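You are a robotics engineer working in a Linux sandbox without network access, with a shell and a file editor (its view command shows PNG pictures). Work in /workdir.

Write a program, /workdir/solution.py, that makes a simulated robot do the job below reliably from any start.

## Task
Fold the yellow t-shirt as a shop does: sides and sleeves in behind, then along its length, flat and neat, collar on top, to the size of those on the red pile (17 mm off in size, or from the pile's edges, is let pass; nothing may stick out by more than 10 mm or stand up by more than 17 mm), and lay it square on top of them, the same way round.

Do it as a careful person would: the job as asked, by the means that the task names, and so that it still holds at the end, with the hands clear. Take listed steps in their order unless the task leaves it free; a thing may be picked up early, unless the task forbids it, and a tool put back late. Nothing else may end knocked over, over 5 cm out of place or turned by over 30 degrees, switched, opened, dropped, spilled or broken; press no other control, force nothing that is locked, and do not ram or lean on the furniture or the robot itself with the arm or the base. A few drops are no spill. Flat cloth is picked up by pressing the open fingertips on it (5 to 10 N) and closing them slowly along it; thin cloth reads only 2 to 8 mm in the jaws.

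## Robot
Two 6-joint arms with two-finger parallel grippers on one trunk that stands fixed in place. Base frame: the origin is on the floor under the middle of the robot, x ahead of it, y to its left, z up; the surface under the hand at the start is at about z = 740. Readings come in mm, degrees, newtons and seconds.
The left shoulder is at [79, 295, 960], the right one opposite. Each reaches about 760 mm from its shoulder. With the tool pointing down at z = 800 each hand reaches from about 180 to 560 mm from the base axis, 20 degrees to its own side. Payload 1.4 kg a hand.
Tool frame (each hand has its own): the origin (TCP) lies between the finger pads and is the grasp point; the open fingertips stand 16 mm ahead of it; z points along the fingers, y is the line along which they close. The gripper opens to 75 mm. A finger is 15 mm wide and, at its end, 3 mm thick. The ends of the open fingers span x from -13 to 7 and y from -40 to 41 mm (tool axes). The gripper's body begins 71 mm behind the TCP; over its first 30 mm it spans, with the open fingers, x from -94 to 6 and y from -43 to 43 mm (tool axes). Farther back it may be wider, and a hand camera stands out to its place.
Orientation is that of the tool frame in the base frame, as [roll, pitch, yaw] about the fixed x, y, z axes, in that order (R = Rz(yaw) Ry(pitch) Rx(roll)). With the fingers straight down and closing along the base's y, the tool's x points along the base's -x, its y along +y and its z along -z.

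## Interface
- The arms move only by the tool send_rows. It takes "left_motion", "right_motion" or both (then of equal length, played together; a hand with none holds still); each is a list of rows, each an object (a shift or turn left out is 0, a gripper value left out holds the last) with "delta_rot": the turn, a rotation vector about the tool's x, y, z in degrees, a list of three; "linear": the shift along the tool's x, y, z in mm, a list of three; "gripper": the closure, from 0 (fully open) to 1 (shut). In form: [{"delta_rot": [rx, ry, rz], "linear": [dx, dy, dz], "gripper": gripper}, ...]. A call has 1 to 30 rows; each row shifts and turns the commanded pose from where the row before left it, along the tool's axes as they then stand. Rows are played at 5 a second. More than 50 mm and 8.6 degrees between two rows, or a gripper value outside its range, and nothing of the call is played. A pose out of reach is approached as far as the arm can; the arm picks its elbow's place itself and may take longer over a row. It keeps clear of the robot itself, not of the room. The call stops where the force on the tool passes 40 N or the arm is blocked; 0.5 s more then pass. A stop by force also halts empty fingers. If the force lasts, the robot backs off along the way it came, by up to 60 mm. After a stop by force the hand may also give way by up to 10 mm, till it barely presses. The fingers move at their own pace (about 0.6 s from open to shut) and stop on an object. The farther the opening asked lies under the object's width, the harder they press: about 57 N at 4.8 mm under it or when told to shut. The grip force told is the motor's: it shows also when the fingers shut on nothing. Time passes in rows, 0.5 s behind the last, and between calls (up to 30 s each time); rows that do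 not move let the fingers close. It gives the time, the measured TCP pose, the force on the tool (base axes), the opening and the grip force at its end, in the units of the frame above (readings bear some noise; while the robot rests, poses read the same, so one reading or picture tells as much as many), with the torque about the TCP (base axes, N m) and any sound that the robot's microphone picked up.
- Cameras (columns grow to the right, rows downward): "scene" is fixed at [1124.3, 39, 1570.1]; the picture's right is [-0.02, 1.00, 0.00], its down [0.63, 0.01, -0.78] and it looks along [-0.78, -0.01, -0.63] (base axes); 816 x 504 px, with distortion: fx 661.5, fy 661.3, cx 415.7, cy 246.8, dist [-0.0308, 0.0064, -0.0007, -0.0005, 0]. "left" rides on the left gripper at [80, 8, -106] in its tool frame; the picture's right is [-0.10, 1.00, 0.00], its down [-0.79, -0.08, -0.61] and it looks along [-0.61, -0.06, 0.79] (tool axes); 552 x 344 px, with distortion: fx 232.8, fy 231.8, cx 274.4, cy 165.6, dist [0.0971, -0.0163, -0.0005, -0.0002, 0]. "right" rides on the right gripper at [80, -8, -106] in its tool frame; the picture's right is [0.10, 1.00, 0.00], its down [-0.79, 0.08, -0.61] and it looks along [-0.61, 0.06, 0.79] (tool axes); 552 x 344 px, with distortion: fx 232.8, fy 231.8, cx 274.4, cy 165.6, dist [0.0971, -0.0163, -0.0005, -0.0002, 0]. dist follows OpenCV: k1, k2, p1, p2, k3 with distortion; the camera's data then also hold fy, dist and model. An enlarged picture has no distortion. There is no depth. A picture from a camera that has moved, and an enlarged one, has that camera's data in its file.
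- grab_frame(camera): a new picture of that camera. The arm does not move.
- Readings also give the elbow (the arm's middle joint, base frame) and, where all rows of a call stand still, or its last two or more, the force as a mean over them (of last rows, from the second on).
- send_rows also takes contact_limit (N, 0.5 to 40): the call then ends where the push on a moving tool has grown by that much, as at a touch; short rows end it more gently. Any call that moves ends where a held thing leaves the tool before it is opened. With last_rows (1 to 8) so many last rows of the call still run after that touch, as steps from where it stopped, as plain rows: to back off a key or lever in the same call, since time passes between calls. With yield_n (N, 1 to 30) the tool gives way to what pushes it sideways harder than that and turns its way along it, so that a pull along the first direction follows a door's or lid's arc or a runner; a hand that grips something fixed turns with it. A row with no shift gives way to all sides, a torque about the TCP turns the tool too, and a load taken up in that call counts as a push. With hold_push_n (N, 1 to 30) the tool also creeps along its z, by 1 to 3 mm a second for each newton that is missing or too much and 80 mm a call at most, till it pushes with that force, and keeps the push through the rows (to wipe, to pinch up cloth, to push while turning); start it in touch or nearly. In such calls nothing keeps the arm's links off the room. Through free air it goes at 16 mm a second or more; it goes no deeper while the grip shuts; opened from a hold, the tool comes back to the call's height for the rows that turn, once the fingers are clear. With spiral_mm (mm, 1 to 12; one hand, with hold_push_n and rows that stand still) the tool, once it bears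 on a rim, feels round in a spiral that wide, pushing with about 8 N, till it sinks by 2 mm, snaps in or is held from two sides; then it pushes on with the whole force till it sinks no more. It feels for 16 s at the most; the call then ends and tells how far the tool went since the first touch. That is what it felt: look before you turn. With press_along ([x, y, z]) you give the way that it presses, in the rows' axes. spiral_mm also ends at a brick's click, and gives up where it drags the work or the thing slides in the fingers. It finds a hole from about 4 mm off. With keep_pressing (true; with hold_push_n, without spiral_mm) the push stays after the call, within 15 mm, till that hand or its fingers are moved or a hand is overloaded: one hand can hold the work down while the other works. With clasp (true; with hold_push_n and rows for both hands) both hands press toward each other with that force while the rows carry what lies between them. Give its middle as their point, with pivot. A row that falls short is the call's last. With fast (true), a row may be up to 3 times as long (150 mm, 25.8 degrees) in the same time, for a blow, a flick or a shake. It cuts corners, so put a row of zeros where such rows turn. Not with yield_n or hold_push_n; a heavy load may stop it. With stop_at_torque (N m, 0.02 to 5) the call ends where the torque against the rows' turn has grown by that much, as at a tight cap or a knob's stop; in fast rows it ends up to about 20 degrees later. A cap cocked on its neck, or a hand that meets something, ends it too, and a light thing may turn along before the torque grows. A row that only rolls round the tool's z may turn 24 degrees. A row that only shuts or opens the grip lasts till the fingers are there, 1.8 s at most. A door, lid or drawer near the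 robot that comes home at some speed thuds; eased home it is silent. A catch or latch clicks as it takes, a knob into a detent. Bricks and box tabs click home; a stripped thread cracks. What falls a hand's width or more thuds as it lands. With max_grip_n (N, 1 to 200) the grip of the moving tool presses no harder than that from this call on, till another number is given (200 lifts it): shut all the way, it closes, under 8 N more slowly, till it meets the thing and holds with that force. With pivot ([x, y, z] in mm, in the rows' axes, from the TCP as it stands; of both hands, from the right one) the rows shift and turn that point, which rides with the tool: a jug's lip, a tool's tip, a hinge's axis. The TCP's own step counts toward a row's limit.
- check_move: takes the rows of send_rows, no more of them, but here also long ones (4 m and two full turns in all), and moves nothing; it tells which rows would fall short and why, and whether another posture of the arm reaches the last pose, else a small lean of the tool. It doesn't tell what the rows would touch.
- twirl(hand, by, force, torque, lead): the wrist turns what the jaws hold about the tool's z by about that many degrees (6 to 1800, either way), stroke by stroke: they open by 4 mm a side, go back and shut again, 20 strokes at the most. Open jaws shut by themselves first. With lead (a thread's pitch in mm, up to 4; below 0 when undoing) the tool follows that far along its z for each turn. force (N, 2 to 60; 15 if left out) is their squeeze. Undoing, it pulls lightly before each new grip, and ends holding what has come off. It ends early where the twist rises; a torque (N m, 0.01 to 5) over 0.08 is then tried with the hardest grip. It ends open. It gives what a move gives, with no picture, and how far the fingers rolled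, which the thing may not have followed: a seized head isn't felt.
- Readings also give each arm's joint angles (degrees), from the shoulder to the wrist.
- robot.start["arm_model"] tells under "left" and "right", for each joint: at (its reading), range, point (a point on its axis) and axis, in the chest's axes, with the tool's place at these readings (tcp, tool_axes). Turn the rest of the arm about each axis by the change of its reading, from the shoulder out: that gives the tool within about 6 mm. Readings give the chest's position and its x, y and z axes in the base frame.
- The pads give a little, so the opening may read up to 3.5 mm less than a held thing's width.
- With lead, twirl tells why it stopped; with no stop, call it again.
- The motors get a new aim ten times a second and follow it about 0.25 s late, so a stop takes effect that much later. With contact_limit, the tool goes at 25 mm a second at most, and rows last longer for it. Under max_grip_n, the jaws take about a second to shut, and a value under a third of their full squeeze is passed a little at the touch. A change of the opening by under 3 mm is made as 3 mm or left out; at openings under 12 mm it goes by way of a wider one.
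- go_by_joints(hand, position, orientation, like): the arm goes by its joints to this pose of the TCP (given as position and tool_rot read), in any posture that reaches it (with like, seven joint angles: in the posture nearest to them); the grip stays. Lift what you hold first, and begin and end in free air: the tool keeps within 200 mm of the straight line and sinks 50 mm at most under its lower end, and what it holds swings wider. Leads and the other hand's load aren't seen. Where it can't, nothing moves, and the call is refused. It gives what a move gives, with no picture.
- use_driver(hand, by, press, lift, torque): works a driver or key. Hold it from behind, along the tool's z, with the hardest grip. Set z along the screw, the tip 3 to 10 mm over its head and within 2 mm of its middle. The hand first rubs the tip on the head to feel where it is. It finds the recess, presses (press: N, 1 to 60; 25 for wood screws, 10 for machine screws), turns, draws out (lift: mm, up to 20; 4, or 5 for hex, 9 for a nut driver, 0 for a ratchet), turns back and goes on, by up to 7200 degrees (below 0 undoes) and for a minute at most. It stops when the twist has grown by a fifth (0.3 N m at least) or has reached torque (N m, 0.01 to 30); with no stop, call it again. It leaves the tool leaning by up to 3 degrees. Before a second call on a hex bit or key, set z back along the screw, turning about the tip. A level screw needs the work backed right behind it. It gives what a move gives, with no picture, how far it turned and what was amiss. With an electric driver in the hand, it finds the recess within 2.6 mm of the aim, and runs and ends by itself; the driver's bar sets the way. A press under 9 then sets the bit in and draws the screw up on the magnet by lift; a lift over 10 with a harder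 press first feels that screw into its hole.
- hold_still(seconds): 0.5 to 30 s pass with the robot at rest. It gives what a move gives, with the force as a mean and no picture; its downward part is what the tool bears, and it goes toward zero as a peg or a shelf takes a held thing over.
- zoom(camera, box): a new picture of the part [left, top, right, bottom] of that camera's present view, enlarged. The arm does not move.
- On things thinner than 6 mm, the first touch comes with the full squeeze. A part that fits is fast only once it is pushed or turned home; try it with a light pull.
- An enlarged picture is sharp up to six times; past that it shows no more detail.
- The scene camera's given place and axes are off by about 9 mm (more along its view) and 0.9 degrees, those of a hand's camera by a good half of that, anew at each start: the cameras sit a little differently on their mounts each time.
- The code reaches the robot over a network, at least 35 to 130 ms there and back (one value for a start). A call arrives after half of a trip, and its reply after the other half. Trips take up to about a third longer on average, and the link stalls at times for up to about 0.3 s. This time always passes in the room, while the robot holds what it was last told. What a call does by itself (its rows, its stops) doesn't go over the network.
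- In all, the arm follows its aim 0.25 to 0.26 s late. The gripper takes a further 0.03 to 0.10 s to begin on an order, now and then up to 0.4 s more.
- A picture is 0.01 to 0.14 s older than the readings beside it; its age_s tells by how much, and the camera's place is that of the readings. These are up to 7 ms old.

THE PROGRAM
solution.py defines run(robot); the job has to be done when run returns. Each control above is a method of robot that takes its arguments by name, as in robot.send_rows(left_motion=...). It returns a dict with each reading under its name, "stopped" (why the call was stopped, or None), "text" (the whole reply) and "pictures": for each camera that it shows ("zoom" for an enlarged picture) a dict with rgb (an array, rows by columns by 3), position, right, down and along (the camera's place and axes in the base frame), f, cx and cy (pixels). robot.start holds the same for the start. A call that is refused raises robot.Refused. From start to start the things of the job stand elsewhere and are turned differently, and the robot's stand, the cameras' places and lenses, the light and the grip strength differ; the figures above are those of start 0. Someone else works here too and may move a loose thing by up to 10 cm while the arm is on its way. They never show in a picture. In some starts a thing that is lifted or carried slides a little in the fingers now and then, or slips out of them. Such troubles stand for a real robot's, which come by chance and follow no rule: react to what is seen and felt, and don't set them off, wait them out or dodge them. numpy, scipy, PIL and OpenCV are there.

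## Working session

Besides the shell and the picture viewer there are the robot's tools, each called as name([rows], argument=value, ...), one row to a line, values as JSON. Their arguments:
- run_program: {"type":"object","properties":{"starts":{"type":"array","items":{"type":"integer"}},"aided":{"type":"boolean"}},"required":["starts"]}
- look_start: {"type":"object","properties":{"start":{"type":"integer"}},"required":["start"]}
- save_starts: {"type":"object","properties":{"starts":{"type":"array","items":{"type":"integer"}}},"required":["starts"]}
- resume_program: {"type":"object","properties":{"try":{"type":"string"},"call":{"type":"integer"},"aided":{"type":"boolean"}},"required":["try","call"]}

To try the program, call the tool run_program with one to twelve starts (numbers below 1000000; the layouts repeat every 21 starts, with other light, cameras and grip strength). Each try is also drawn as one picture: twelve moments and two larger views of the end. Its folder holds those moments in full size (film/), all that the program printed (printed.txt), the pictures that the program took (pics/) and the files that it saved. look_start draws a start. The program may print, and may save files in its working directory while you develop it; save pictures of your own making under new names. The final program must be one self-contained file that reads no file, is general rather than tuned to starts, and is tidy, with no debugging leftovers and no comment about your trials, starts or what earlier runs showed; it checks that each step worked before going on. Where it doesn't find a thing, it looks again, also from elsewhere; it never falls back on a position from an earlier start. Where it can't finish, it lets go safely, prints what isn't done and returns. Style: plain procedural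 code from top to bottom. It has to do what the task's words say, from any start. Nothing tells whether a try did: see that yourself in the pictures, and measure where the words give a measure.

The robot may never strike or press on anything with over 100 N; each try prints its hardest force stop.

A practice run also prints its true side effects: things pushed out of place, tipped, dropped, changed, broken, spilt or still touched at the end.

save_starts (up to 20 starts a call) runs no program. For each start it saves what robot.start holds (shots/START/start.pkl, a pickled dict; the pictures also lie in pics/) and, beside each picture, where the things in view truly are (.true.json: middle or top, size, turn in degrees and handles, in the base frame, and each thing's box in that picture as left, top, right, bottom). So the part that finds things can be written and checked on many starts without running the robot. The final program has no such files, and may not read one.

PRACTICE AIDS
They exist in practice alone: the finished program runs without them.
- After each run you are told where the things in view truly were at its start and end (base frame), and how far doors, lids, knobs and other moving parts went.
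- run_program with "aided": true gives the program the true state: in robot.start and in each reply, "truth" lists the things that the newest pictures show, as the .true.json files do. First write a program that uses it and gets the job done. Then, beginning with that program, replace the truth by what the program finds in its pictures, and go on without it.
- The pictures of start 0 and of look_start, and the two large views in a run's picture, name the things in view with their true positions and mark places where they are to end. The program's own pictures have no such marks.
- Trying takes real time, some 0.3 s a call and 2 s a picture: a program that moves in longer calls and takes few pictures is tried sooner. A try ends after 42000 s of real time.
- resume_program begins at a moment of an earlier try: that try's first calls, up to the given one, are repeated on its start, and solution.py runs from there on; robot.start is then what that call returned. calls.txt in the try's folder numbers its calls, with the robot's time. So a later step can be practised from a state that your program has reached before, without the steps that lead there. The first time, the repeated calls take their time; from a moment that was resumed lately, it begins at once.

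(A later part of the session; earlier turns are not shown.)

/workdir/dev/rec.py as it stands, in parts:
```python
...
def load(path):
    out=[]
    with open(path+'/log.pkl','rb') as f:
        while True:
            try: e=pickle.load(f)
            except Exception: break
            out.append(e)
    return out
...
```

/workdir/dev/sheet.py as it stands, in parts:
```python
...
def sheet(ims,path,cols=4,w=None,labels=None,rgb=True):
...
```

```bash
cd /workdir/dev; cat rec.py dbg.py build.py show.py peeks.py both.sh mkset.py t_face.py t_feas.py t_pose.py py; ls -la ../runs; du -sh ../runs/*
```

```text
"""Development wrapper: logs calls and keeps pictures with the readings beside them."""
import time, pickle, cv2, numpy as np, os
class Rec:
    def __init__(s,robot,verbose=True):
        s._r=robot; s.start=robot.start; s.Refused=robot.Refused; s.n=0; s.t0=time.time(); s.last=robot.start; s.verbose=verbose
        s.truth=robot.start.get('truth')
        s.f=open('log.pkl','wb'); s._keep('start',{},robot.start)
        print('wall start',time.strftime('%H:%M:%S'))
    def _keep(s,name,k,r):
        d={a:b for a,b in r.items() if a!='pictures'}
        d['pictures']={c:dict(p,rgb=cv2.imencode('.png',p['rgb'],[cv2.IMWRITE_PNG_COMPRESSION,1])[1]) for c,p in r.get('pictures',{}).items()}
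        pickle.dump((s.n,name,k,d),s.f); s.f.flush()
    def note(s,name,**k):
        pickle.dump((s.n,'note:'+name,k,{}),s.f); s.f.flush()
    def __getattr__(s,name):
        def call(**k):
            t=time.time(); s.n+=1
            r=getattr(s._r,name)(**k)
            s._keep(name,k,r)
            if r.get('truth'): s.truth=r['truth']
            if 'time_s' in r:
                s.last=r
                if s.verbose:
                    ex=[f'{a}: {b}' for a,b in r.items() if 'reach' in a or 'sound' in a or 'heard' in a]
                    print(f"  #{s.n} {name} t={r['time_s']} real={time.time()-t:.0f}/{time.time()-s.t0:.0f}",*[f"{h[0].upper()} {r[h+'_position']} F{r[h+'_force']} w{r[h+'_gripper_width']}" for h in('left','right')],r['stopped'] or '',*ex,flush=True)
            return r
        return call
def load(path):
    out=[]
    with open(path+'/log.pkl','rb') as f:
        while True:
            try: e=pickle.load(f)
            except Exception: break
            out.append(e)
    return out
def dec(p): return dict(p,rgb=cv2.imdecode(p['rgb'],1)) if p['rgb'].ndim<3 else p
"""Development helpers: top-down pictures and replay of logged runs."""
import sys; sys.path.insert(0,'/workdir/dev')
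from lib import *
from rec import *
from sheet import sheet
np.set_printoptions(precision=1,suppress=True,linewidth=220)
def top_grid(centre,size,res):
    g=np.mgrid[size/2:-size/2:-res,size/2:-size/2:-res]
    return np.moveaxis(g,0,-1)+centre
def top_px(p,centre,size,res): return np.round(((size/2-(np.asarray(p)[...,:2]-centre))/res)[...,::-1]).astype(np.int32)
def top_view(bot,views,centre,size=800,res=1.5,z=None):
    P=at_height(top_grid(centre,size,res),z or bot.table_z+4).astype('f4'); acc=0; W=1e-12
    for v in views:
        C,A=camera_pose(bot,v); d=P-C
        ok=np.ones(v.rgb.shape[:2],'u1')
        if v.camera in HANDS and 'dist' in v.lens: ok[gripper_mask(v.camera)]=0
        ok=np.pad(ok[1:-1,1:-1],1); known=cv2.morphologyEx(v.masks.max(2),cv2.MORPH_CLOSE,disk(4))>0
        w=np.minimum(cv2.distanceTransform(ok*known,cv2.DIST_L2,3)/10,1)**3+1e-6*ok
        w=seen_at(bot,v,w.astype('f4'),P)*(-d[...,2]/length(d))**16
        im=v.rgb.astype('f4')*np.exp([bot.casts[v.camera][0],0,bot.casts[v.camera][1]]).astype('f4')
        g=v.masks[...,0]>0
        if g.sum()>500: im*=160/np.median(im[...,1][g])
        acc=acc+seen_at(bot,v,im,P)*w[...,None]; W=W+w
    return np.clip(acc/W[...,None],0,255).astype('u1')
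def things(robot,name): return [t for t in robot.truth if name in t['name']]
class Replay:
    """Answers calls from a log, in order."""
    Refused=RuntimeError
    def __init__(s,run):
        s.L=[e for e in load('/workdir/runs/'+run) if not e[1].startswith('note')]; s.i=0; s.start=s._get()
    def _get(s):
        d=dict(s.L[s.i][3]); s.i+=1; d['pictures']={c:dec(p) for c,p in d['pictures'].items()}
        if d.get('truth'): s.truth=d['truth']
        return d
    def note(s,*a,**k): pass
    def __getattr__(s,name):
        def call(**k):
            assert s.L[s.i][1]==name,(s.i,s.L[s.i][1],name)
            return s._get()
        return call
def slim(bot):
    return {k:v for k,v in vars(bot).items() if k in('errors','arms','scene_errors','table','table_z','pile','mounts','casts','fingertips')}|{'lenses':{h:{k:v for k,v in l.items() if k!='rgb'} for h,l in bot.lenses.items()}}
def pack(views): return [{k:(cv2.imencode('.png',x,[cv2.IMWRITE_PNG_COMPRESSION,1])[1] if k=='rgb' else x) for k,x in vars(v).items() if k!='masks'} for v in views]
def unpack(k):
    bot=SimpleNamespace(**k['bot']); views=[]
    for d in k['views']:
        v=SimpleNamespace(**d); v.rgb=cv2.imdecode(v.rgb,1); v.masks=colour_masks(v.rgb,bot.casts[v.camera]); views.append(v)
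    return bot,views
def notes(run,name): return [(e[0],e[2]) for e in load('/workdir/runs/'+run) if e[1]=='note:'+name]
def start_no():
    import os; return int(os.getcwd().split('start')[-1].split('_')[0])
def keep(robot,bot,name,shirt,**k):
    robot.note('look',what=name,bot=slim(bot),views=[{a:b for a,b in vars(v).items() if a not in('masks','rgb')} for v in shirt.views],outline=shirt.outline,truth=robot.truth,**k)
    y=things(robot,'yellow')
    print('LOOK',name,'area',len(shirt.points)*4,y[0] if y else None,flush=True)
def looks(run):
    """(name,bot,views,note) for each kept look; pictures are matched by camera place."""
    L=load('/workdir/runs/'+run); pics={}; out=[]
    for n,name,k,d in L:
        for c,p in d.get('pictures',{}).items(): pics[c,tuple(np.array(p['position'],float))]=p
        if name=='note:look':
            bot=SimpleNamespace(**k['bot']); views=[]
            for x in k['views']:
                v=SimpleNamespace(**x); v.rgb=dec(pics.get((v.camera,tuple(v.told[0]))))['rgb']; v.masks=colour_masks(v.rgb,bot.casts[v.camera]); views.append(v)
            out.append((k['what'],bot,views,dict(k,n=n)))
    return out
def resumed(robot,run,what):
    """The bot as it was kept in an earlier run, with a known aim."""
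    k=[e[2] for e in load('/workdir/runs/'+run) if e[1]=='note:look' and (e[2]['what']==what or e[0]==what)][-1]
    bot=SimpleNamespace(**k['bot'],robot=robot,reply=robot.start,views=[None]*50,aim_lost=set(HANDS),lookouts={h:lookouts(h) for h in HANDS})
    if 'left_position' not in bot.reply: bot.reply=robot.hold_still(seconds=0.5)
    bot.aim={h:read_joints(bot.reply,h) for h in HANDS}; regain_aim(bot)
    return bot,k
def variant():
    import os
    for i in range(100):
        try: os.mkdir(f'/tmp/variant/{i}'); return i
        except FileExistsError: pass
def guarded(f):
    def run(robot):
        import traceback
        try: f(Rec(robot))
        except Exception: traceback.print_exc(file=sys.stdout)
        print('cpu',time.process_time(),time.strftime('%H:%M:%S')); print(' '*3000)
    return run
def close_up(bot,hand,tag=''):
    bot.robot.grab_frame(camera=hand)
def peek(bot,point,half=110,camera='scene',tag=''):
    """A zoomed picture round a point."""
    v=SimpleNamespace(camera=camera,nudge=np.zeros(3))
    if camera=='scene':
        if not hasattr(bot,'scene_pic'): bot.scene_pic=bot.robot.grab_frame(camera='scene')['pictures']['scene']
        v.told=told_pose(bot.scene_pic); lens=bot.scene_pic; W,H=816,504
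    else:
        v.q=read_joints(bot.reply,camera); v.torques=weight_torques(AS_TOLD[camera],v.q); lens=bot.lenses[camera]; W,H=552,344
    C,A=camera_pose(bot,v); p=np.r_[point[:2],point[2] if len(point)>2 else bot.table_z+15]
    c=pixels_of(lens,(p-C)@A); r=lens['f']*half/length(p-C)*np.array([1,H/W]); c=np.clip(c,r,[W,H]-r)
    try: bot.robot.zoom(camera=camera,box=np.clip(np.r_[c-r,c+r],0,[W,H,W,H]).astype(int).tolist()); bot.robot.note('peek',tag=tag)
    except Exception as e: print('peek',e)
def look(bot,name,near,height=3,**k):
    s=find_shirt(bot,near,height); keep(bot.robot,bot,name,s,**k); return s
import glob,sys
src='\n\n'.join(open(f).read() for f in sorted(glob.glob('/workdir/dev/parts/p*.py')))
open('/workdir/dev/lib.py','w').write(src)
if len(sys.argv)>1: open('/workdir/solution.py','w').write(src+''.join('\n\n'+open(f).read() for f in sys.argv[1:] if f!='final'))
"""show.py run [starts] : top-down pictures of all kept looks"""
from dbg import *
import glob,os
def draw(name,bot,views,k,size=760,res=2.0,centre=None):
    o=k['outline']; c=(o.max(0)+o.min(0))/2 if centre is None else centre
    im=top_view(bot,[v for v in views if v.camera!='scene'] ,c,size,res).copy()
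    for t in k.get('truth') or []:
        if 'yellow' in t['name'] and 'own_corners' in t:
            for p,col in zip(t['own_corners']+[t['neck']],[(0,0,255),(0,200,255),(255,0,0),(255,0,255),(255,255,255)]):
                cv2.circle(im,tuple(top_px(np.array(p),c,size,res).tolist()),3,col,1,cv2.LINE_AA)
    for line in k.get('lines',[]): cv2.polylines(im,[top_px(np.array(line),c,size,res)],False,(0,0,0),1,cv2.LINE_AA)
    for p in k.get('marks',[]): cv2.drawMarker(im,tuple(top_px(np.array(p),c,size,res).tolist()),(0,0,0),cv2.MARKER_CROSS,7)
    return im
if __name__=='__main__':
    ims=[];lab=[]; opt=dict(a.split('=') for a in sys.argv[2:] if '=' in a); S=[a for a in sys.argv[2:] if '=' not in a]
    runs=[r for a in sys.argv[1].split(',') for r in ([f'{a}_start{s}' for s in S] or sorted((os.path.basename(p) for p in glob.glob(f'/workdir/runs/{a}_*')),key=lambda r:int(r.split('start')[1].split('_')[0])))]
    for r in runs:
        for name,bot,views,k in eval('looks(r)[%s]'%opt.get('k',':')):
            ims.append(draw(name,bot,views,k,int(opt.get('size',700)),float(opt.get('res',2.2)))); lab.append(f"{r.split('start')[1]} #{k['n']} {name}")
    sheet(ims,'/workdir/view/a.png',int(opt.get('cols',6)),labels=lab)
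"""peeks.py cols width run... : all peek pictures"""
from dbg import *
ims=[];lab=[]
for spec in sys.argv[3:]:
    r,*pick=spec.split(':',1); L=load('/workdir/runs/'+(r if 'start' in r else r.replace('_','_start',1))); got=[]
    for e,f in zip(L,L[1:]):
        if f[1]=='note:peek' and 'zoom' in e[3].get('pictures',{}): got.append((dec(e[3]['pictures']['zoom'])['rgb'],f"{r} {f[2]['tag']}"))
    if pick: got=[g for g in got if any(p in g[1] for p in pick[0].split(','))]
    ims+=[g[0] for g in got]; lab+=[g[1] for g in got]
sheet(ims,'/workdir/view/b.png',int(sys.argv[1]),int(sys.argv[2]),labels=lab)
#!/bin/sh
cd /workdir; python3 -c "
import cv2,numpy as np
a=cv2.imread('view/a.png');b=cv2.imread('view/b.png');W=max(a.shape[1],b.shape[1])
cv2.imwrite('view/c.png',np.vstack([np.pad(x,((0,0),(0,W-x.shape[1]),(0,0))) for x in(a,b)]))"
"""Collect all spread-stage looks as (label, patch, truth, small top view)."""
from dbg import *
import glob,os
from multiprocessing import Pool
def one(r):
    out=[]
    try: Ls=looks(r)
    except Exception as e: print(r,e); return out
    for name,bot,views,k in Ls:
        if name.split()[0] in('sleeve','length','placed','slid','on','turned'): continue
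        try: patch=colour_map(bot,views,1,bot.table_z+3)
        except Exception as e: print(r,name,e); continue
        o=k['outline']; c=(o.max(0)+o.min(0))/2
        im=top_view(bot,[v for v in views if v.camera!='scene'],c,640,2.5)
        y=[t for t in k.get('truth') or [] if 'yellow' in t['name']]
        out.append(dict(label=f"{r[1:3]}_{r.split('start')[1]}#{k['n']} {name[:6]}",run=r,n=k['n'],name=name,patch=np.packbits(patch),truth=y[0] if y else None,c=c,im=cv2.imencode('.jpg',im)[1]))
    return out
if __name__=='__main__':
    runs=sorted(os.path.basename(p) for a in sys.argv[2:] for p in glob.glob(f'/workdir/runs/{a}_*'))
    with Pool(4) as p: S=sum(p.map(one,runs),[])
    pickle.dump(S,open(f'/workdir/dev/{sys.argv[1]}.pkl','wb')); print(len(S))
from dbg import *
import glob,os
ims=[];lab=[]
for r in sorted(glob.glob('/workdir/runs/010_*')):
    L=load(r)
    for e,f in zip(L,L[1:]):
        if f[1]=='note:collar':
            k=f[2]; bot=SimpleNamespace(**k['bot']); p=dec(e[3]['pictures']['zoom'])
            v=SimpleNamespace(camera=k['hand'],q=k['q'],torques=weight_torques(AS_TOLD[k['hand']],k['q']),nudge=np.zeros(3),lens={a:p[a] for a in('f','cx','cy')})
            g=np.moveaxis(np.mgrid[25:-105:-0.8,90:-90:-0.8],0,-1); P=at_height(to_table(k['pose'],g),bot.table_z+3)
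            C,A=camera_pose(bot,v); 
            tip,tool=tip_pose(AS_TOLD[k['hand']],k['q']); A0=tool@bot.mounts[k['hand']][1]; A=A@A0.T@told_pose(p)[1]
            im=cv2.remap(p['rgb'],pixels_of(v.lens,(P-C)@A).astype('f4'),None,cv2.INTER_LINEAR); ims.append(im); lab.append(f"{r.split('start')[1]} {k['tag']} {'UP' if k['face'] else 'down'}")
print(p['rgb'].shape,{a:b for a,b in p.items() if a!='rgb'})
sheet(ims,'/workdir/view/a.png',8,labels=lab)
from dbg import *
import pickle
lay=pickle.load(open('/workdir/dev/layouts.pkl','rb'))
def fake(s):
    t=lay[s]['red'][0] if lay[s]['red'] else dict(centre=[720,-101],yaw=-45)
    return SimpleNamespace(arms=AS_TOLD,table=lay[s]['table'],table_z=740.,fold_back=True,pile=SimpleNamespace(pose=np.r_[t['centre'][:2],t['yaw']+90.],size=np.array([220.,184]),top=782.))
def blob(tips):
    p=np.zeros(MAP_SHAPE,'u1'); cv2.fillPoly(p,[np.round((np.array(tips)-MAP_ORIGIN)/CELL)[:,::-1].astype(np.int32)],1); return shape_of(p>0)
def show(n,m): print(f' {n}:',None if m is None else f'{getattr(m,"lay","")} c{getattr(m,"cost",0):.1f} s{m.strain:.1f}',end=';')
if __name__=='__main__':
  for s in map(int,sys.argv[1:]):
    bot=fake(s); t=time.time(); print(s,end=' ')
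    m=plan_draw_out(bot,(np.array(lay[s]['yellow'][:2],float),0.)); show('draw',m)
    if not m: print(); continue
    o=to_table(m.lay,[[15,0],[-200,90],[-480,0],[-200,-90]]); m=plan_by_ends(bot,blob(o),o[[0,2]]); show('ends',m)
    if not m: print(); continue
    o=to_table(m.lay,np.array([[0,255],[0,-255],[-300,-125]])*[1,m.side])
    for face in (True,False):
      for bot.fold_back in (True,False):
        h=plan_by_side(bot,blob(o),o[[2,1]],1,face); show(f'\n     side up={face} back={bot.fold_back}',h)
        if h and face==(h.side==1):
            pose=h.pose; print(' pose',pose,end='')
            for sg in ([h.side] if h.folds else [1,-1]):
                show('sl',plan_pull(bot,[(to_table(pose,CUFF_GRIP*[1,sg]),pose[2]+90)],[to_table(pose,[-143,-17*sg])]))
            show('len',plan_pull(bot,[(to_table(pose,[-416,0]),pose[2])],[to_table(pose,[-40,0])]))
            show('len2',plan_pull(bot,[(to_table(pose,[-416,y]),pose[2]) for y in(68,-68)],[to_table(pose,[-40,y]) for y in (68,-68)]))
            show('carry',plan_onto_pile(bot,np.r_[to_table(pose,[-222,0]),pose[2]],True,np.r_[to_table(bot.pile.pose,[-110,0]),bot.pile.pose[2]]))
    print('  t',round(time.time()-t),flush=True)
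from dbg import *
from t_feas import fake
def pull_cost(bot,poses,grips,ends,slack=30):
    a,b=(np.moveaxis(placed(poses,p),1,0) for p in (grips,ends)); jaws=poses[:,2]+bearing(np.array(ends[0])-grips[0]); out=[]
    for hs in (HANDS,HANDS[::-1]):
        r=[pair_room(bot,dict(zip(hs,p)))+10 for p in (a,b)]
        for h,p,e in zip(hs,a,b): r+=[np.maximum(pinching_room(bot,h,p,jaws+slack),pinching_room(bot,h,p,jaws-slack)),laying_room(bot,h,e)]
        out.append(ease(*r))
    return np.min(out,0)
ops={'sideL':([[-143,211],[-420,145]],[[-143,-50],[-420,20]],[[0,53],[-109,243],[-430,155],[-109,-243],[-430,-155]]),
     'sideR':([[-143,-211],[-420,-145]],[[-143,50],[-420,-20]],[[0,53],[-20,92],[-430,92],[-109,-243],[-430,-155]]),
     'hem':([[-420,80],[-420,-80]],[[-25,80],[-25,-80]],[[0,92],[0,-92],[-430,92],[-430,-92]]),
     'flip':([[-210,78],[-210,-78]],[[-150,78],[-150,-78]],[[0,92],[0,-92],[-225,92],[-225,-92]])}
rows=[]
for s in map(int,sys.argv[1:]):
    bot=fake(s); g=np.mgrid[100:900:20,-600:601:20].reshape(2,-1).T.astype(float); print('start',s,bot.table,bot.pile.pose)
    for n,(a,b,ly) in ops.items():
        line=[]
        for th in range(0,360,15):
            c=np.c_[g,np.full(len(g),th)]; poses=np.c_[placed(c,[[215,0]])[:,0],c[:,2]]
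            cost=pull_cost(bot,poses,a,b)+ease(lying_room(bot,placed(poses,ly))+15); i=cost.argmin()
            line.append(f'{min(cost[i],99):4.1f}' if 1 else '')
        print(f'{n:6}',*line)
print('      ',*[f'{t:4}' for t in range(0,360,15)])
#!/bin/sh
PYTHONPATH=$PYTHONPATH:/workdir/dev exec python3 "$@"
total 200
drwxr-xr-x 50 agent agent 4096 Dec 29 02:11 .
drwxr-xr-x  8 agent agent 4096 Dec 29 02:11 ..
drwxr-xr-x  2 agent agent 4096 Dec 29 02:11 004_start0
drwxr-xr-x  2 agent agent 4096 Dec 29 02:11 005_start0
drwxr-xr-x  2 agent agent 4096 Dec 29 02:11 005_start2
drwxr-xr-x  2 agent agent 4096 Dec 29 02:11 005_start30
drwxr-xr-x  2 agent agent 4096 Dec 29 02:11 005_start33
drwxr-xr-x  2 agent agent 4096 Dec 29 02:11 006_start0
drwxr-xr-x  2 agent agent 4096 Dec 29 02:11 006_start1
drwxr-xr-x  2 agent agent 4096 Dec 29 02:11 006_start11
drwxr-xr-x  2 agent agent 4096 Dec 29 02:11 006_start13
drwxr-xr-x  2 agent agent 4096 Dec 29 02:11 006_start14
drwxr-xr-x  2 agent agent 4096 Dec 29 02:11 006_start16
drwxr-xr-x  2 agent agent 4096 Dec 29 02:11 006_start17
drwxr-xr-x  2 agent agent 4096 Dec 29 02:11 006_start19
drwxr-xr-x  2 agent agent 4096 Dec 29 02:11 006_start20
drwxr-xr-x  2 agent agent 4096 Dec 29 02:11 006_start3
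drwxr-xr-x  2 agent agent 4096 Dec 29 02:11 006_start4
drwxr-xr-x  2 agent agent 4096 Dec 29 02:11 006_start5
drwxr-xr-x  2 agent agent 4096 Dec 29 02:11 007_start1
drwxr-xr-x  2 agent agent 4096 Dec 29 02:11 007_start10
drwxr-xr-x  2 agent agent 4096 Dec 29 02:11 007_start12
drwxr-xr-x  2 agent agent 4096 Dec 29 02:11 007_start15
drwxr-xr-x  2 agent agent 4096 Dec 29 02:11 007_start18
drwxr-xr-x  2 agent agent 4096 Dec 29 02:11 007_start2
drwxr-xr-x  2 agent agent 4096 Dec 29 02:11 007_start4
drwxr-xr-x  2 agent agent 4096 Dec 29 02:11 007_start5
drwxr-xr-x  2 agent agent 4096 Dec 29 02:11 007_start6
drwxr-xr-x  2 agent agent 4096 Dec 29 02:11 007_start7
drwxr-xr-x  2 agent agent 4096 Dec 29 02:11 007_start8
drwxr-xr-x  2 agent agent 4096 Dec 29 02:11 007_start9
drwxr-xr-x  2 agent agent 4096 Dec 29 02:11 008_start1
drwxr-xr-x  2 agent agent 4096 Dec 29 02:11 009_start1
drwxr-xr-x  2 agent agent 4096 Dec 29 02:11 010_start1
drwxr-xr-x  2 agent agent 4096 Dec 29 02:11 010_start10
drwxr-xr-x  2 agent agent 4096 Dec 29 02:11 010_start12
drwxr-xr-x  2 agent agent 4096 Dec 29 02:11 010_start15
drwxr-xr-x  2 agent agent 4096 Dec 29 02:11 010_start18
drwxr-xr-x  2 agent agent 4096 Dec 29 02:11 010_start2
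drwxr-xr-x  2 agent agent 4096 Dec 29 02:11 010_start4
drwxr-xr-x  2 agent agent 4096 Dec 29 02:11 010_start5
drwxr-xr-x  2 agent agent 4096 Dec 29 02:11 010_start6
drwxr-xr-x  2 agent agent 4096 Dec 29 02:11 010_start7
drwxr-xr-x  2 agent agent 4096 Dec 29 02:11 010_start8
drwxr-xr-x  2 agent agent 4096 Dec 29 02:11 010_start9
drwxr-xr-x  2 agent agent 4096 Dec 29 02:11 011_start12
drwxr-xr-x  2 agent agent 4096 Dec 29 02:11 012_start12
drwxr-xr-x  2 agent agent 4096 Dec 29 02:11 013_start12
drwxr-xr-x  2 agent agent 4096 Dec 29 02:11 014_start12
drwxr-xr-x  2 agent agent 4096 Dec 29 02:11 015_start12
4.0K	../runs/004_start0
4.0K	../runs/005_start0
4.0K	../runs/005_start2
4.0K	../runs/005_start30
4.0K	../runs/005_start33
22M	../runs/006_start0
22M	../runs/006_start1
24M	../runs/006_start11
26M	../runs/006_start13
8.1M	../runs/006_start14
23M	../runs/006_start16
24M	../runs/006_start17
24M	../runs/006_start19
22M	../runs/006_start20
25M	../runs/006_start3
24M	../runs/006_start4
22M	../runs/006_start5
26M	../runs/007_start1
21M	../runs/007_start10
32M	../runs/007_start12
21M	../runs/007_start15
27M	../runs/007_start18
21M	../runs/007_start2
21M	../runs/007_start4
26M	../runs/007_start5
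23M	../runs/007_start6
21M	../runs/007_start7
20M	../runs/007_start8
21M	../runs/007_start9
17M	../runs/008_start1
17M	../runs/009_start1
1.4M	../runs/010_start1
1.4M	../runs/010_start10
1.4M	../runs/010_start12
1.4M	../runs/010_start15
1.4M	../runs/010_start18
1.5M	../runs/010_start2
1.4M	../runs/010_start4
1.4M	../runs/010_start5
1.5M	../runs/010_start6
1.4M	../runs/010_start7
1.6M	../runs/010_start8
1.4M	../runs/010_start9
8.0M	../runs/011_start12
22M	../runs/012_start12
26M	../runs/013_start12
9.7M	../runs/014_start12
19M	../runs/015_start12
```

```bash
cd /workdir; ls runs/010_start12 runs/015_start12 runs/015_start12/* | head -60; cat > dev/t_set.py <<'E'
from dbg import *
S=pickle.load(open('/workdir/dev/setA.pkl','rb'))
ims=[cv2.imdecode(s['im'],1) for s in S]
sheet(ims,'/workdir/view/a.png',10,190,labels=[f"{i} {s['label'][3:]}" for i,s in enumerate(S)])
E
dev/py dev/t_set.py; cat dev/sheet.py; cat shots/0/pics/*scene*.true.json | head -c 2500
```

```text
runs/015_start12/calls.txt
runs/015_start12/film.png
runs/015_start12/log.pkl
runs/015_start12/printed.txt
runs/015_start12/solution.py

runs/010_start12:
calls.txt
film.png
printed.txt
solution.py

runs/015_start12:
calls.txt
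film.png
log.pkl
printed.txt
solution.py
import cv2, numpy as np
def sheet(ims,path,cols=4,w=None,labels=None,rgb=True):
    w=w or ims[0].shape[1]; h=int(round(ims[0].shape[0]*w/ims[0].shape[1]))
    out=[]
    for i,im in enumerate(ims):
        if im.dtype==bool: im=im.astype(np.uint8)*255
        if im.ndim==2: im=cv2.cvtColor(im,cv2.COLOR_GRAY2RGB)
        im=cv2.resize(np.ascontiguousarray(im),(w,h),interpolation=cv2.INTER_AREA)
        if labels is not None:
            cv2.putText(im,str(labels[i]),(3,14),0,0.45,(0,0,0),3,cv2.LINE_AA); cv2.putText(im,str(labels[i]),(3,14),0,0.45,(255,255,255),1,cv2.LINE_AA)
        out.append(im)
    cols=min(cols,len(out))
    while len(out)%cols: out.append(np.zeros_like(out[0]))
    im=np.vstack([np.hstack(out[i:i+cols]) for i in range(0,len(out),cols)])
    cv2.imwrite(path,im[...,::-1] if rgb else im)
{"time_s": 0.0, "things": [{"name": "yellow t-shirt", "centre": [426.0, 78.0, 773.0], "corners": [[492.0, -9.0, 748.0], [539.0, 125.0, 742.0], [317.0, 147.0, 746.0], [324.0, 51.0, 741.0]], "top_z": 857.0, "own_corners": [[365.0, 58.0, 741.0], [403.0, 64.0, 741.0], [486.0, 2.0, 741.0], [349.0, 131.0, 741.0]], "lies_open": 0.22, "neck": [521.0, 102.0, 741.0], "box": [382, 308, 509, 431]}, {"name": "folded red t-shirt", "centre": [627.0, -184.0, 771.0], "size": [189.0, 229.0, 21.0], "yaw": -46.0, "tilt": 0, "foot_top_z": [761.0, 782.0], "box": [169, 391, 355, 508]}, {"name": "folded red t-shirt", "centre": [625.0, -184.0, 750.0], "size": [189.0, 229.0, 21.0], "yaw": -48.0, "tilt": 0, "foot_top_z": [738.0, 762.0], "box": [279, 397, 355, 508]}]}
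```

View /workdir/view/a.png

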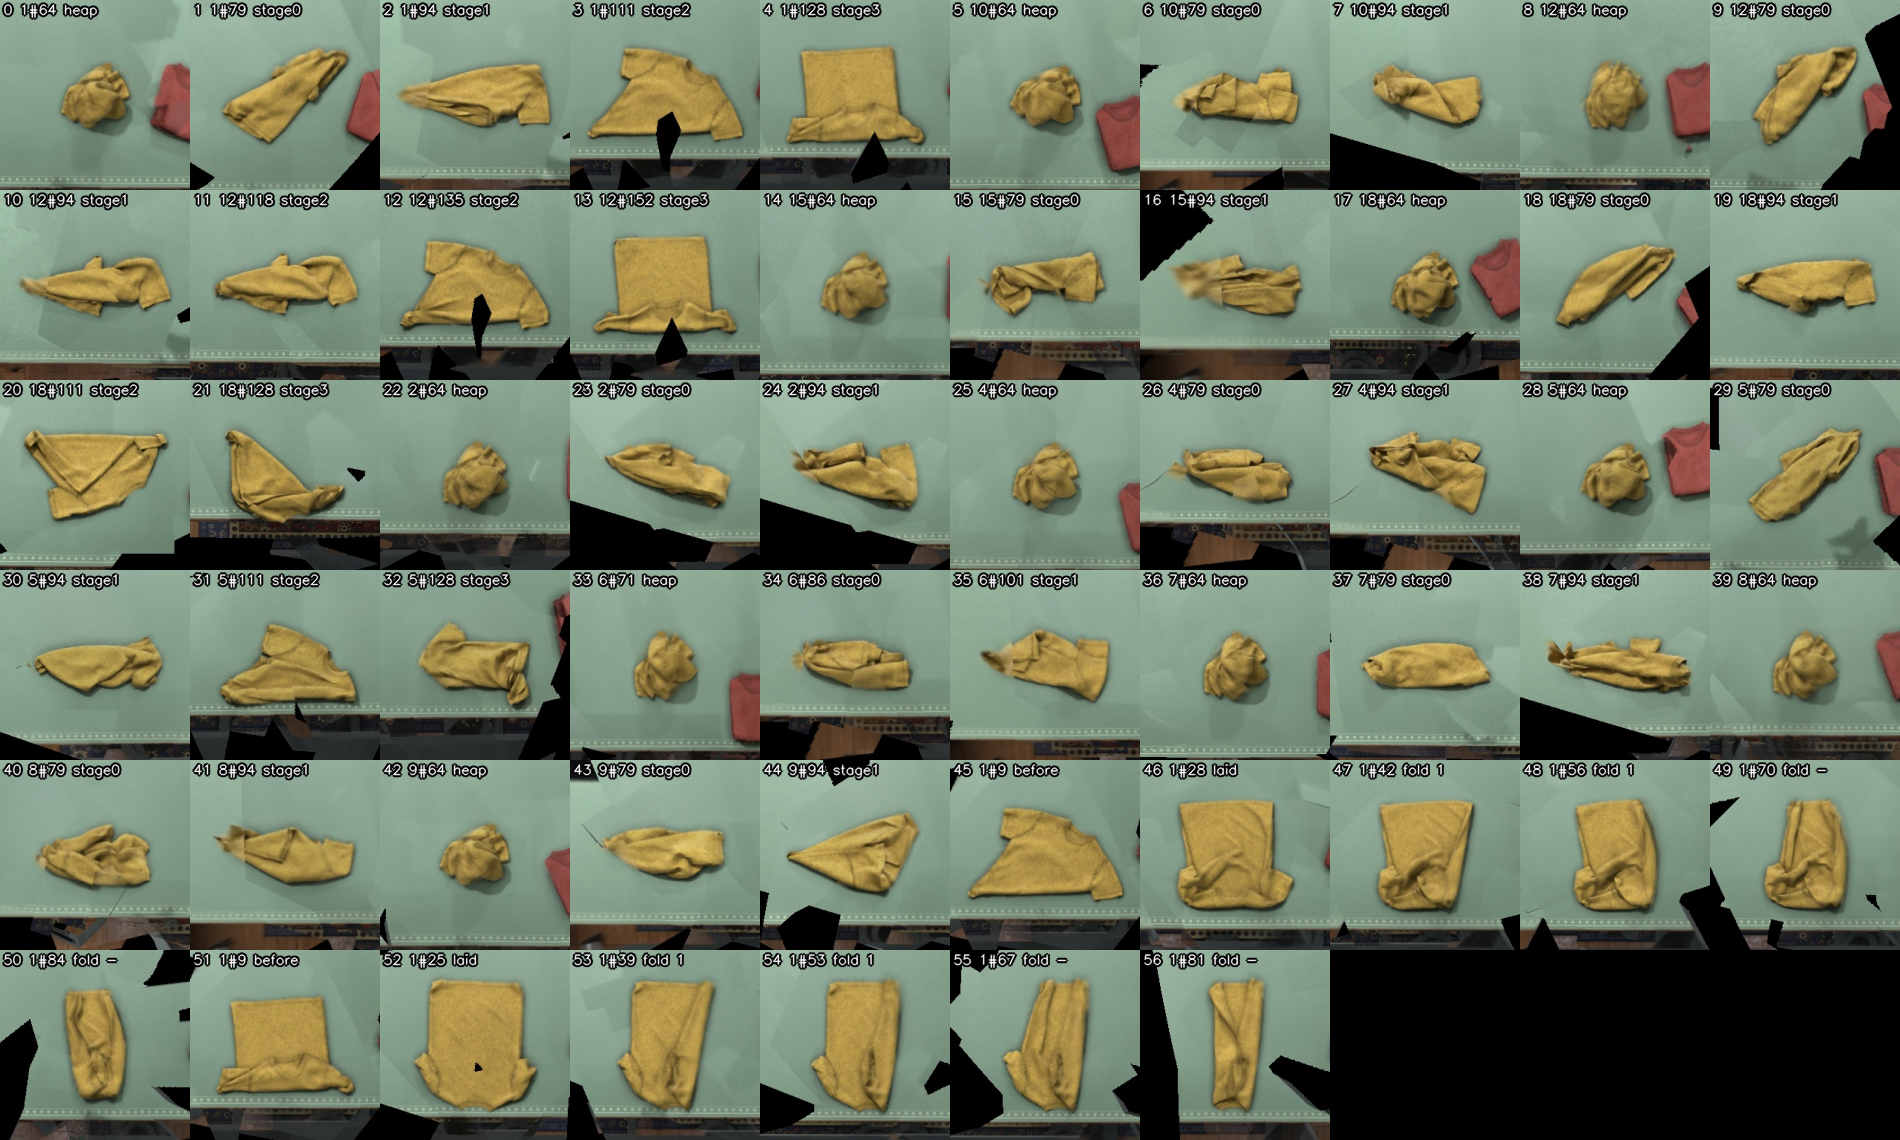

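```bash
cd /workdir; time dev/py dev/t_pose.py 1 2 5 0 3 14 2>&1 | cut -c1-170; grep -v '^  #' runs/015_start12/printed.txt | cut -c1-220 | head -70
```

```text
start 1 [  -0.2  989.  1166.1 -205.1  560.3] [ 493. -376.  -19.]
sideL   1.7  0.4  0.2  0.1  0.0  0.0  0.0  0.0  0.1  0.1  0.3  1.1  8.4  4.2  2.1  1.9  2.9  2.6  2.9  4.8  9.2  9.6  8.1  7.6
sideR   0.9  0.9  0.6  0.5  0.4  0.2  0.2  0.4  1.5  3.1  3.4  9.3  8.9  1.2  0.5  0.2  0.1  0.0  0.0  0.0  0.1  0.3  0.4  0.4
hem     0.7  0.7  1.0  1.6  1.9  2.8  8.2 13.6 10.2  6.4  4.2  5.1  4.0  5.0  4.6  7.1 10.6 14.0 16.1  5.2  2.3  1.2  0.8  0.6
flip    0.3  0.3  0.3  0.4  0.5  0.9  1.7  1.1  0.7  0.5  0.4  0.4  0.4  0.4  0.5  0.6  0.7  1.1  2.0  1.1  0.8  0.4  0.3  0.3
start 2 [  -0.1  987.8 1310.2 -206.9  413.8] [ 426. -261.   -2.]
sideL   1.7  1.2  0.4  0.1  0.0  0.0  0.0  0.1  0.2  0.3  0.4  1.2  8.5  8.9  2.4  1.9  3.0  3.3  7.8 12.8 20.6 26.7 20.1  7.7
sideR   1.1  0.9  0.6  0.5  0.4  0.2  0.2  0.7  3.6  3.5  4.5 10.5 18.3  5.7  1.9  0.6  0.2  0.1  0.1  0.1  0.3  0.7  1.1  1.1
hem     0.7  1.3  2.5  5.7  5.4  3.7  8.3 20.4 11.6  6.5  4.2  5.1  4.0  5.3  5.5 12.3 20.7 24.3 13.9 17.7  9.8  1.6  0.8  0.7
flip    0.3  0.3  0.3  0.4  0.5  0.9  1.7  1.5  0.9  0.6  0.4  0.4  0.4  0.5  0.7  0.8  0.9  1.2  2.0  2.4  1.2  0.6  0.4  0.3
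start 5 [   0.3  989.1 1014.3 -206.1  714.5] [ 522. -508.   10.]
sideL   1.0  0.4  0.2  0.1  0.0  0.0  0.0  0.0  0.0  0.1  0.3  1.1  8.4  4.2  2.0  1.9  2.7  2.8  2.5  1.8  2.3  1.7  3.9  1.8
sideR   0.9  0.9  0.6  0.5  0.4  0.2  0.2  0.2  0.6  1.3  2.5  9.7  8.9  0.9  0.3  0.1  0.0  0.0  0.0  0.0  0.0  0.1  0.2  0.4
hem     0.7  0.7  0.8  1.2  1.7  2.9  8.2 13.5 10.1  6.4  4.2  5.1  4.0  5.1  4.3  6.5 10.1 13.6  8.3  2.9  1.7  1.1  0.8  0.7
flip    0.3  0.3  0.3  0.4  0.5  0.9  1.6  1.1  0.7  0.5  0.4  0.4  0.4  0.4  0.4  0.5  0.7  1.1  1.7  0.9  0.5  0.4  0.3  0.3
start 0 [  45.  945.  957. -157.  765.] [ 627. -184.   44.]
sideL  17.9  1.8  0.3  0.2  0.1  0.0  0.0  0.1  0.2  0.3  0.6  1.4  3.6  9.8  1.8  1.2  1.2  1.7  9.1 25.9 40.6 44.8 34.5 37.0
sideR   1.8  1.1  0.5  0.3  0.2  0.1  0.2  0.6  2.2  5.1 11.9 23.7 31.4 14.8  1.9  0.5  0.2  0.2  0.2  0.3  0.5  0.5  0.8  1.3
hem     1.1  2.5  7.3  9.8 15.5 17.1 20.1 21.0 10.7  6.4  4.0  4.5  9.1 25.3 36.7 38.4 39.5 38.6 35.3 18.8  8.8  2.8  1.4  0.8
flip    0.3  0.3  0.3  0.4  0.5  0.8  1.6  2.0  1.0  0.6  0.4  0.3  0.4  0.5  0.7  1.0  1.1  1.5  2.2  4.0  1.2  0.6  0.4  0.3
start 3 [ -45. 1038. 1372. -256.  362.] [ 268. -499.  -41.]
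sideL  13.2 11.0  2.5  2.2  2.1  1.4  0.7  0.3  0.3  1.0  5.0 30.9 67.2 68.8 64.5 53.0 33.0 19.9  2.8  8.9  3.1  0.9  1.1  2.6
sideR  19.6 47.1 42.2 32.6 34.8 31.4 22.5  8.1  1.8  1.9  7.2 21.5 30.4 18.0  4.0  1.1  0.3  0.1  0.1  0.1  0.2  0.2  0.5  2.1
hem     6.1  1.3  1.0  1.4  7.0 21.4 48.7 62.0 63.9 62.9 56.0 43.4 24.6  5.5  5.1  6.6 16.1 26.8 43.8 41.1 40.2 34.0 30.0 20.9
flip    0.4  0.4  0.5  0.7  1.6  8.2 12.0 13.3 12.7 10.1  3.4  1.4  0.8  0.5  0.5  0.8  1.6  5.5  2.2  1.1  0.6  0.5  0.4  0.4
start 14 [  45. 1091. 1200. -306.  515.] [614. 161.  50.]
sideL  65.3 35.4 11.2  2.2  1.3  1.8  0.8  0.6  1.4  4.0 23.8 43.7 59.2 36.6 21.6 10.4 14.7 22.0 40.9 61.2 76.0 83.2 81.7 80.7
sideR  32.6 12.2  7.9  1.5  0.8  0.7  1.5 11.6 24.8 31.9 49.6 70.2 91.2 63.7 21.4  5.4  3.8  2.7  8.3 11.8 16.9 18.8 19.1 24.3
hem    20.7 33.0 42.4 47.5 52.8 54.0 57.7 35.6 24.4 14.8 16.1 30.7 46.3 55.2 67.0 74.8 76.7 73.9 72.0 35.7 12.3  2.6  2.6 11.1
flip    0.9  0.7  0.8  1.0  1.5  2.0  3.0  7.1 10.1  2.3  1.3  1.1  1.5  5.8 15.1 22.1 30.3 30.9 28.2 27.4 13.9  6.9  2.2  1.5
          0   15   30   45   60   75   90  105  120  135  150  165  180  195  210  225  240  255  270  285  300  315  330  345
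wall start 00:28:21
LOOK before area 115228 {'name': 'yellow t-shirt', 'centre': [507.0, 23.0, 745.0], 'corners': [[598.0, -181.0, 746.0], [653.0, 235.0, 753.0], [402.0, 264.0, 744.0], [334.0, -92.0, 745.0]], 'top_z': 769.0, 'own_corners': 
  plan right strain 0.7 [319.4 -22.8 740.7] jaws 13 -> [532.9 -55.5 763.5] back lean -12 side 9
  plan left strain 0.7 [413.9 247.3 740.7] jaws -41 -> [523.4 230.5 763.5] back lean -15 side 20
  got right [ 1.2 -0.8  2. ] 3.6
  got left [1.1 0.1 0. ] 2.1
  laid right [-2.9 -2.3  1.6]
  laid left [-0.4 -3.5  1.2]
  ok True
LOOK side area 79076 {'name': 'yellow t-shirt', 'centre': [532.0, 23.0, 748.0], 'corners': [[595.0, -176.0, 746.0], [646.0, 239.0, 753.0], [477.0, 262.0, 743.0], [423.0, -151.0, 752.0]], 'top_z': 782.0, 'own_corners': [[
STRIP [534.3  33.1 262. ] [430.9 185.5]
  slide strain 1.0122613015930437
  slid right [ 0.5 -0.3 -0.4] way [-0.2 -1.   0. ] twist 0.19237315768828855 [3.8, 1.3, 5.2]
  slid left [-3.4  1.4 -1.2] way [-0.2 -1.   0. ] twist -0.32135725325638315 [6.9, -4.2, 2.3]
LOOK slid area 79068 {'name': 'yellow t-shirt', 'centre': [438.0, -26.0, 748.0], 'corners': [[357.0, -221.0, 747.0], [664.0, 71.0, 754.0], [546.0, 193.0, 742.0], [242.0, -90.0, 752.0]], 'top_z': 778.0, 'own_corners': [[5
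STRIP [446.9 -19.7 222.3] [436.7 183.6]
  plan right strain 2.1 [ 360.6 -203.9  740.7] jaws -90 -> [629.   40.3 767.5] back lean -44 side -8
  plan left strain 2.1 [257.8 -87.3 743. ] jaws -90 -> [522.7 153.6 767.5] back lean 11 side -22
  got right [-6.2  2.3  0.1] 3.4
  got left [ 5.5 -0.6  1.6] 4.4
  laid right [-0.5 -2.8  1.5]
  laid left [-2.   0.3  0. ]
  ok True
LOOK length area 32316 {'name': 'yellow t-shirt', 'centre': [583.0, 123.0, 760.0], 'corners': [[553.0, -8.0, 760.0], [686.0, 79.0, 780.0], [589.0, 224.0, 783.0], [465.0, 153.0, 742.0]], 'top_z': 805.0, 'own_corners': [[6
PACK [579.7 116.  395.3] [179.  200.7]
  via [ 686.1 -194.5] 400.0 -8.0 headings [ -99.5  -70.1 -110.7 -126.8] -126.98751451045082
[[ 567.6    4.6  764.5]
 [ 597.3  -45.3  784.5]
 [ 626.9  -95.1  784.5]
 [ 656.6 -144.9  784.5]
 [ 685.9 -194.7  784.5]
 [ 644.9 -235.7  797.3]
 [ 604.  -276.7  815.2]
 [ 563.  -317.7  828.8]
 [ 522.  -358.7  842.5]
 [ 481.  -399.7  856.9]
 [ 440.  -440.7  871.3]
 [ 427.3 -453.4  867.5]
 [ 417.9 -462.8  848.5]
 [ 408.9 -471.9  825.7]
 [ 403.4 -477.4  795.3]]
  drag strain 0.6968895624133177
  got [-0.4  3.3  2.8] 5.0
   6 tip [ 639.1 -232.4  790.2] model -85 [([639.0, -128.0, 760.0], (805.0, -79.8)), ([466.0, -403.0, 771.0], -81.0), ([466.0, -394.0, 750.0], -84.0)]
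   9 tip [ 521.3 -354.3  838.6] model -115 [([566.0, -274.0, 771.0], (846.0, -93.3)), ([466.0, -403.0, 771.0], -81.0), ([466.0, -394.0, 750.0], -84.0)]
   11 tip [ 443.1 -435.   871.5] model -124 [([506.0, -347.0, 799.0], (879.0, -61.1)), ([466.0, -403.0, 771.0], -81.0), ([466.0, -394.0, 750.0], -84.0)]
   15 tip [ 408.  -471.7  798.8] model -127 [([484.0, -369.0, 793.0], (837.0, -67.3)), ([466.0, -403.0, 771.0], -81.0), ([466.0, -394.0, 750.0], -84.0)]
  laid [5.1 2.4 3.5] 4.4
LOOK lift 90 area 42360 {'name': 'yellow t-shirt', 'centre': [484.0, -368.0, 793.0], 'corners': [[401.0, -482.0, 788.0], [601.0, -430.0, 797.0], [570.0, -272.0, 755.0], [369.0, -314.0, 780.0]], 'top_z': 835.0, 'own_corne
RED [{'name': 'folded red t-shirt', 'centre': [466.0, -403.0, 771.0], 'size': [189.0, 229.0, 21.0], 'yaw': -81.0, 'tilt': 0, 'foot_top_z': [761.0, 782.0]}]
PLACED [26.3 20.2] 4.616633571942862 [229.4 201.4]
  relay 103.11035233665244
Traceback (most recent call last):
  File "/workdir/dev/dbg.py", line 82, in run
    try: f(Rec(robot))
         ~^^^^^^^^^^^^
  File "solution.py", line 30, in run
    else: relay(bot,shirt,pack,size,goal,lift,f'lift{lift}')
          ~~~~~^^^^^^^^^^^^^^^^^^^^^^^^^^^^^^^^^^^^^^^^^^^^^
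  File "/workdir/dev/ex.py", line 132, in relay
    m=plan_move(bot,{h:(grip,jaws,25)},{h:np.vstack([up,down])},swing*np.r_[0,0,0.3,0.7,np.ones(7)],8); print('  relay',m.strain); assert m.strain<UNFIT
                                                                                                                                          ^^^^^^^^^^^^^^
AssertionError
cpu 6.080179421 00:44:07
                                                                                                                                                                                                                            
real	0m8.499s
user	0m8.074s
sys	0m0.326s
```

```bash
cd /workdir; dev/py dev/show.py 013,014,015 cols=5 size=560 res=1.5; dev/py dev/peeks.py 5 373 013_12 015_12; sh dev/both.sh; python3 -c "
import cv2; print(cv2.imread('/workdir/view/c.png').shape)"
```

```text
(2502, 1870, 3)
```

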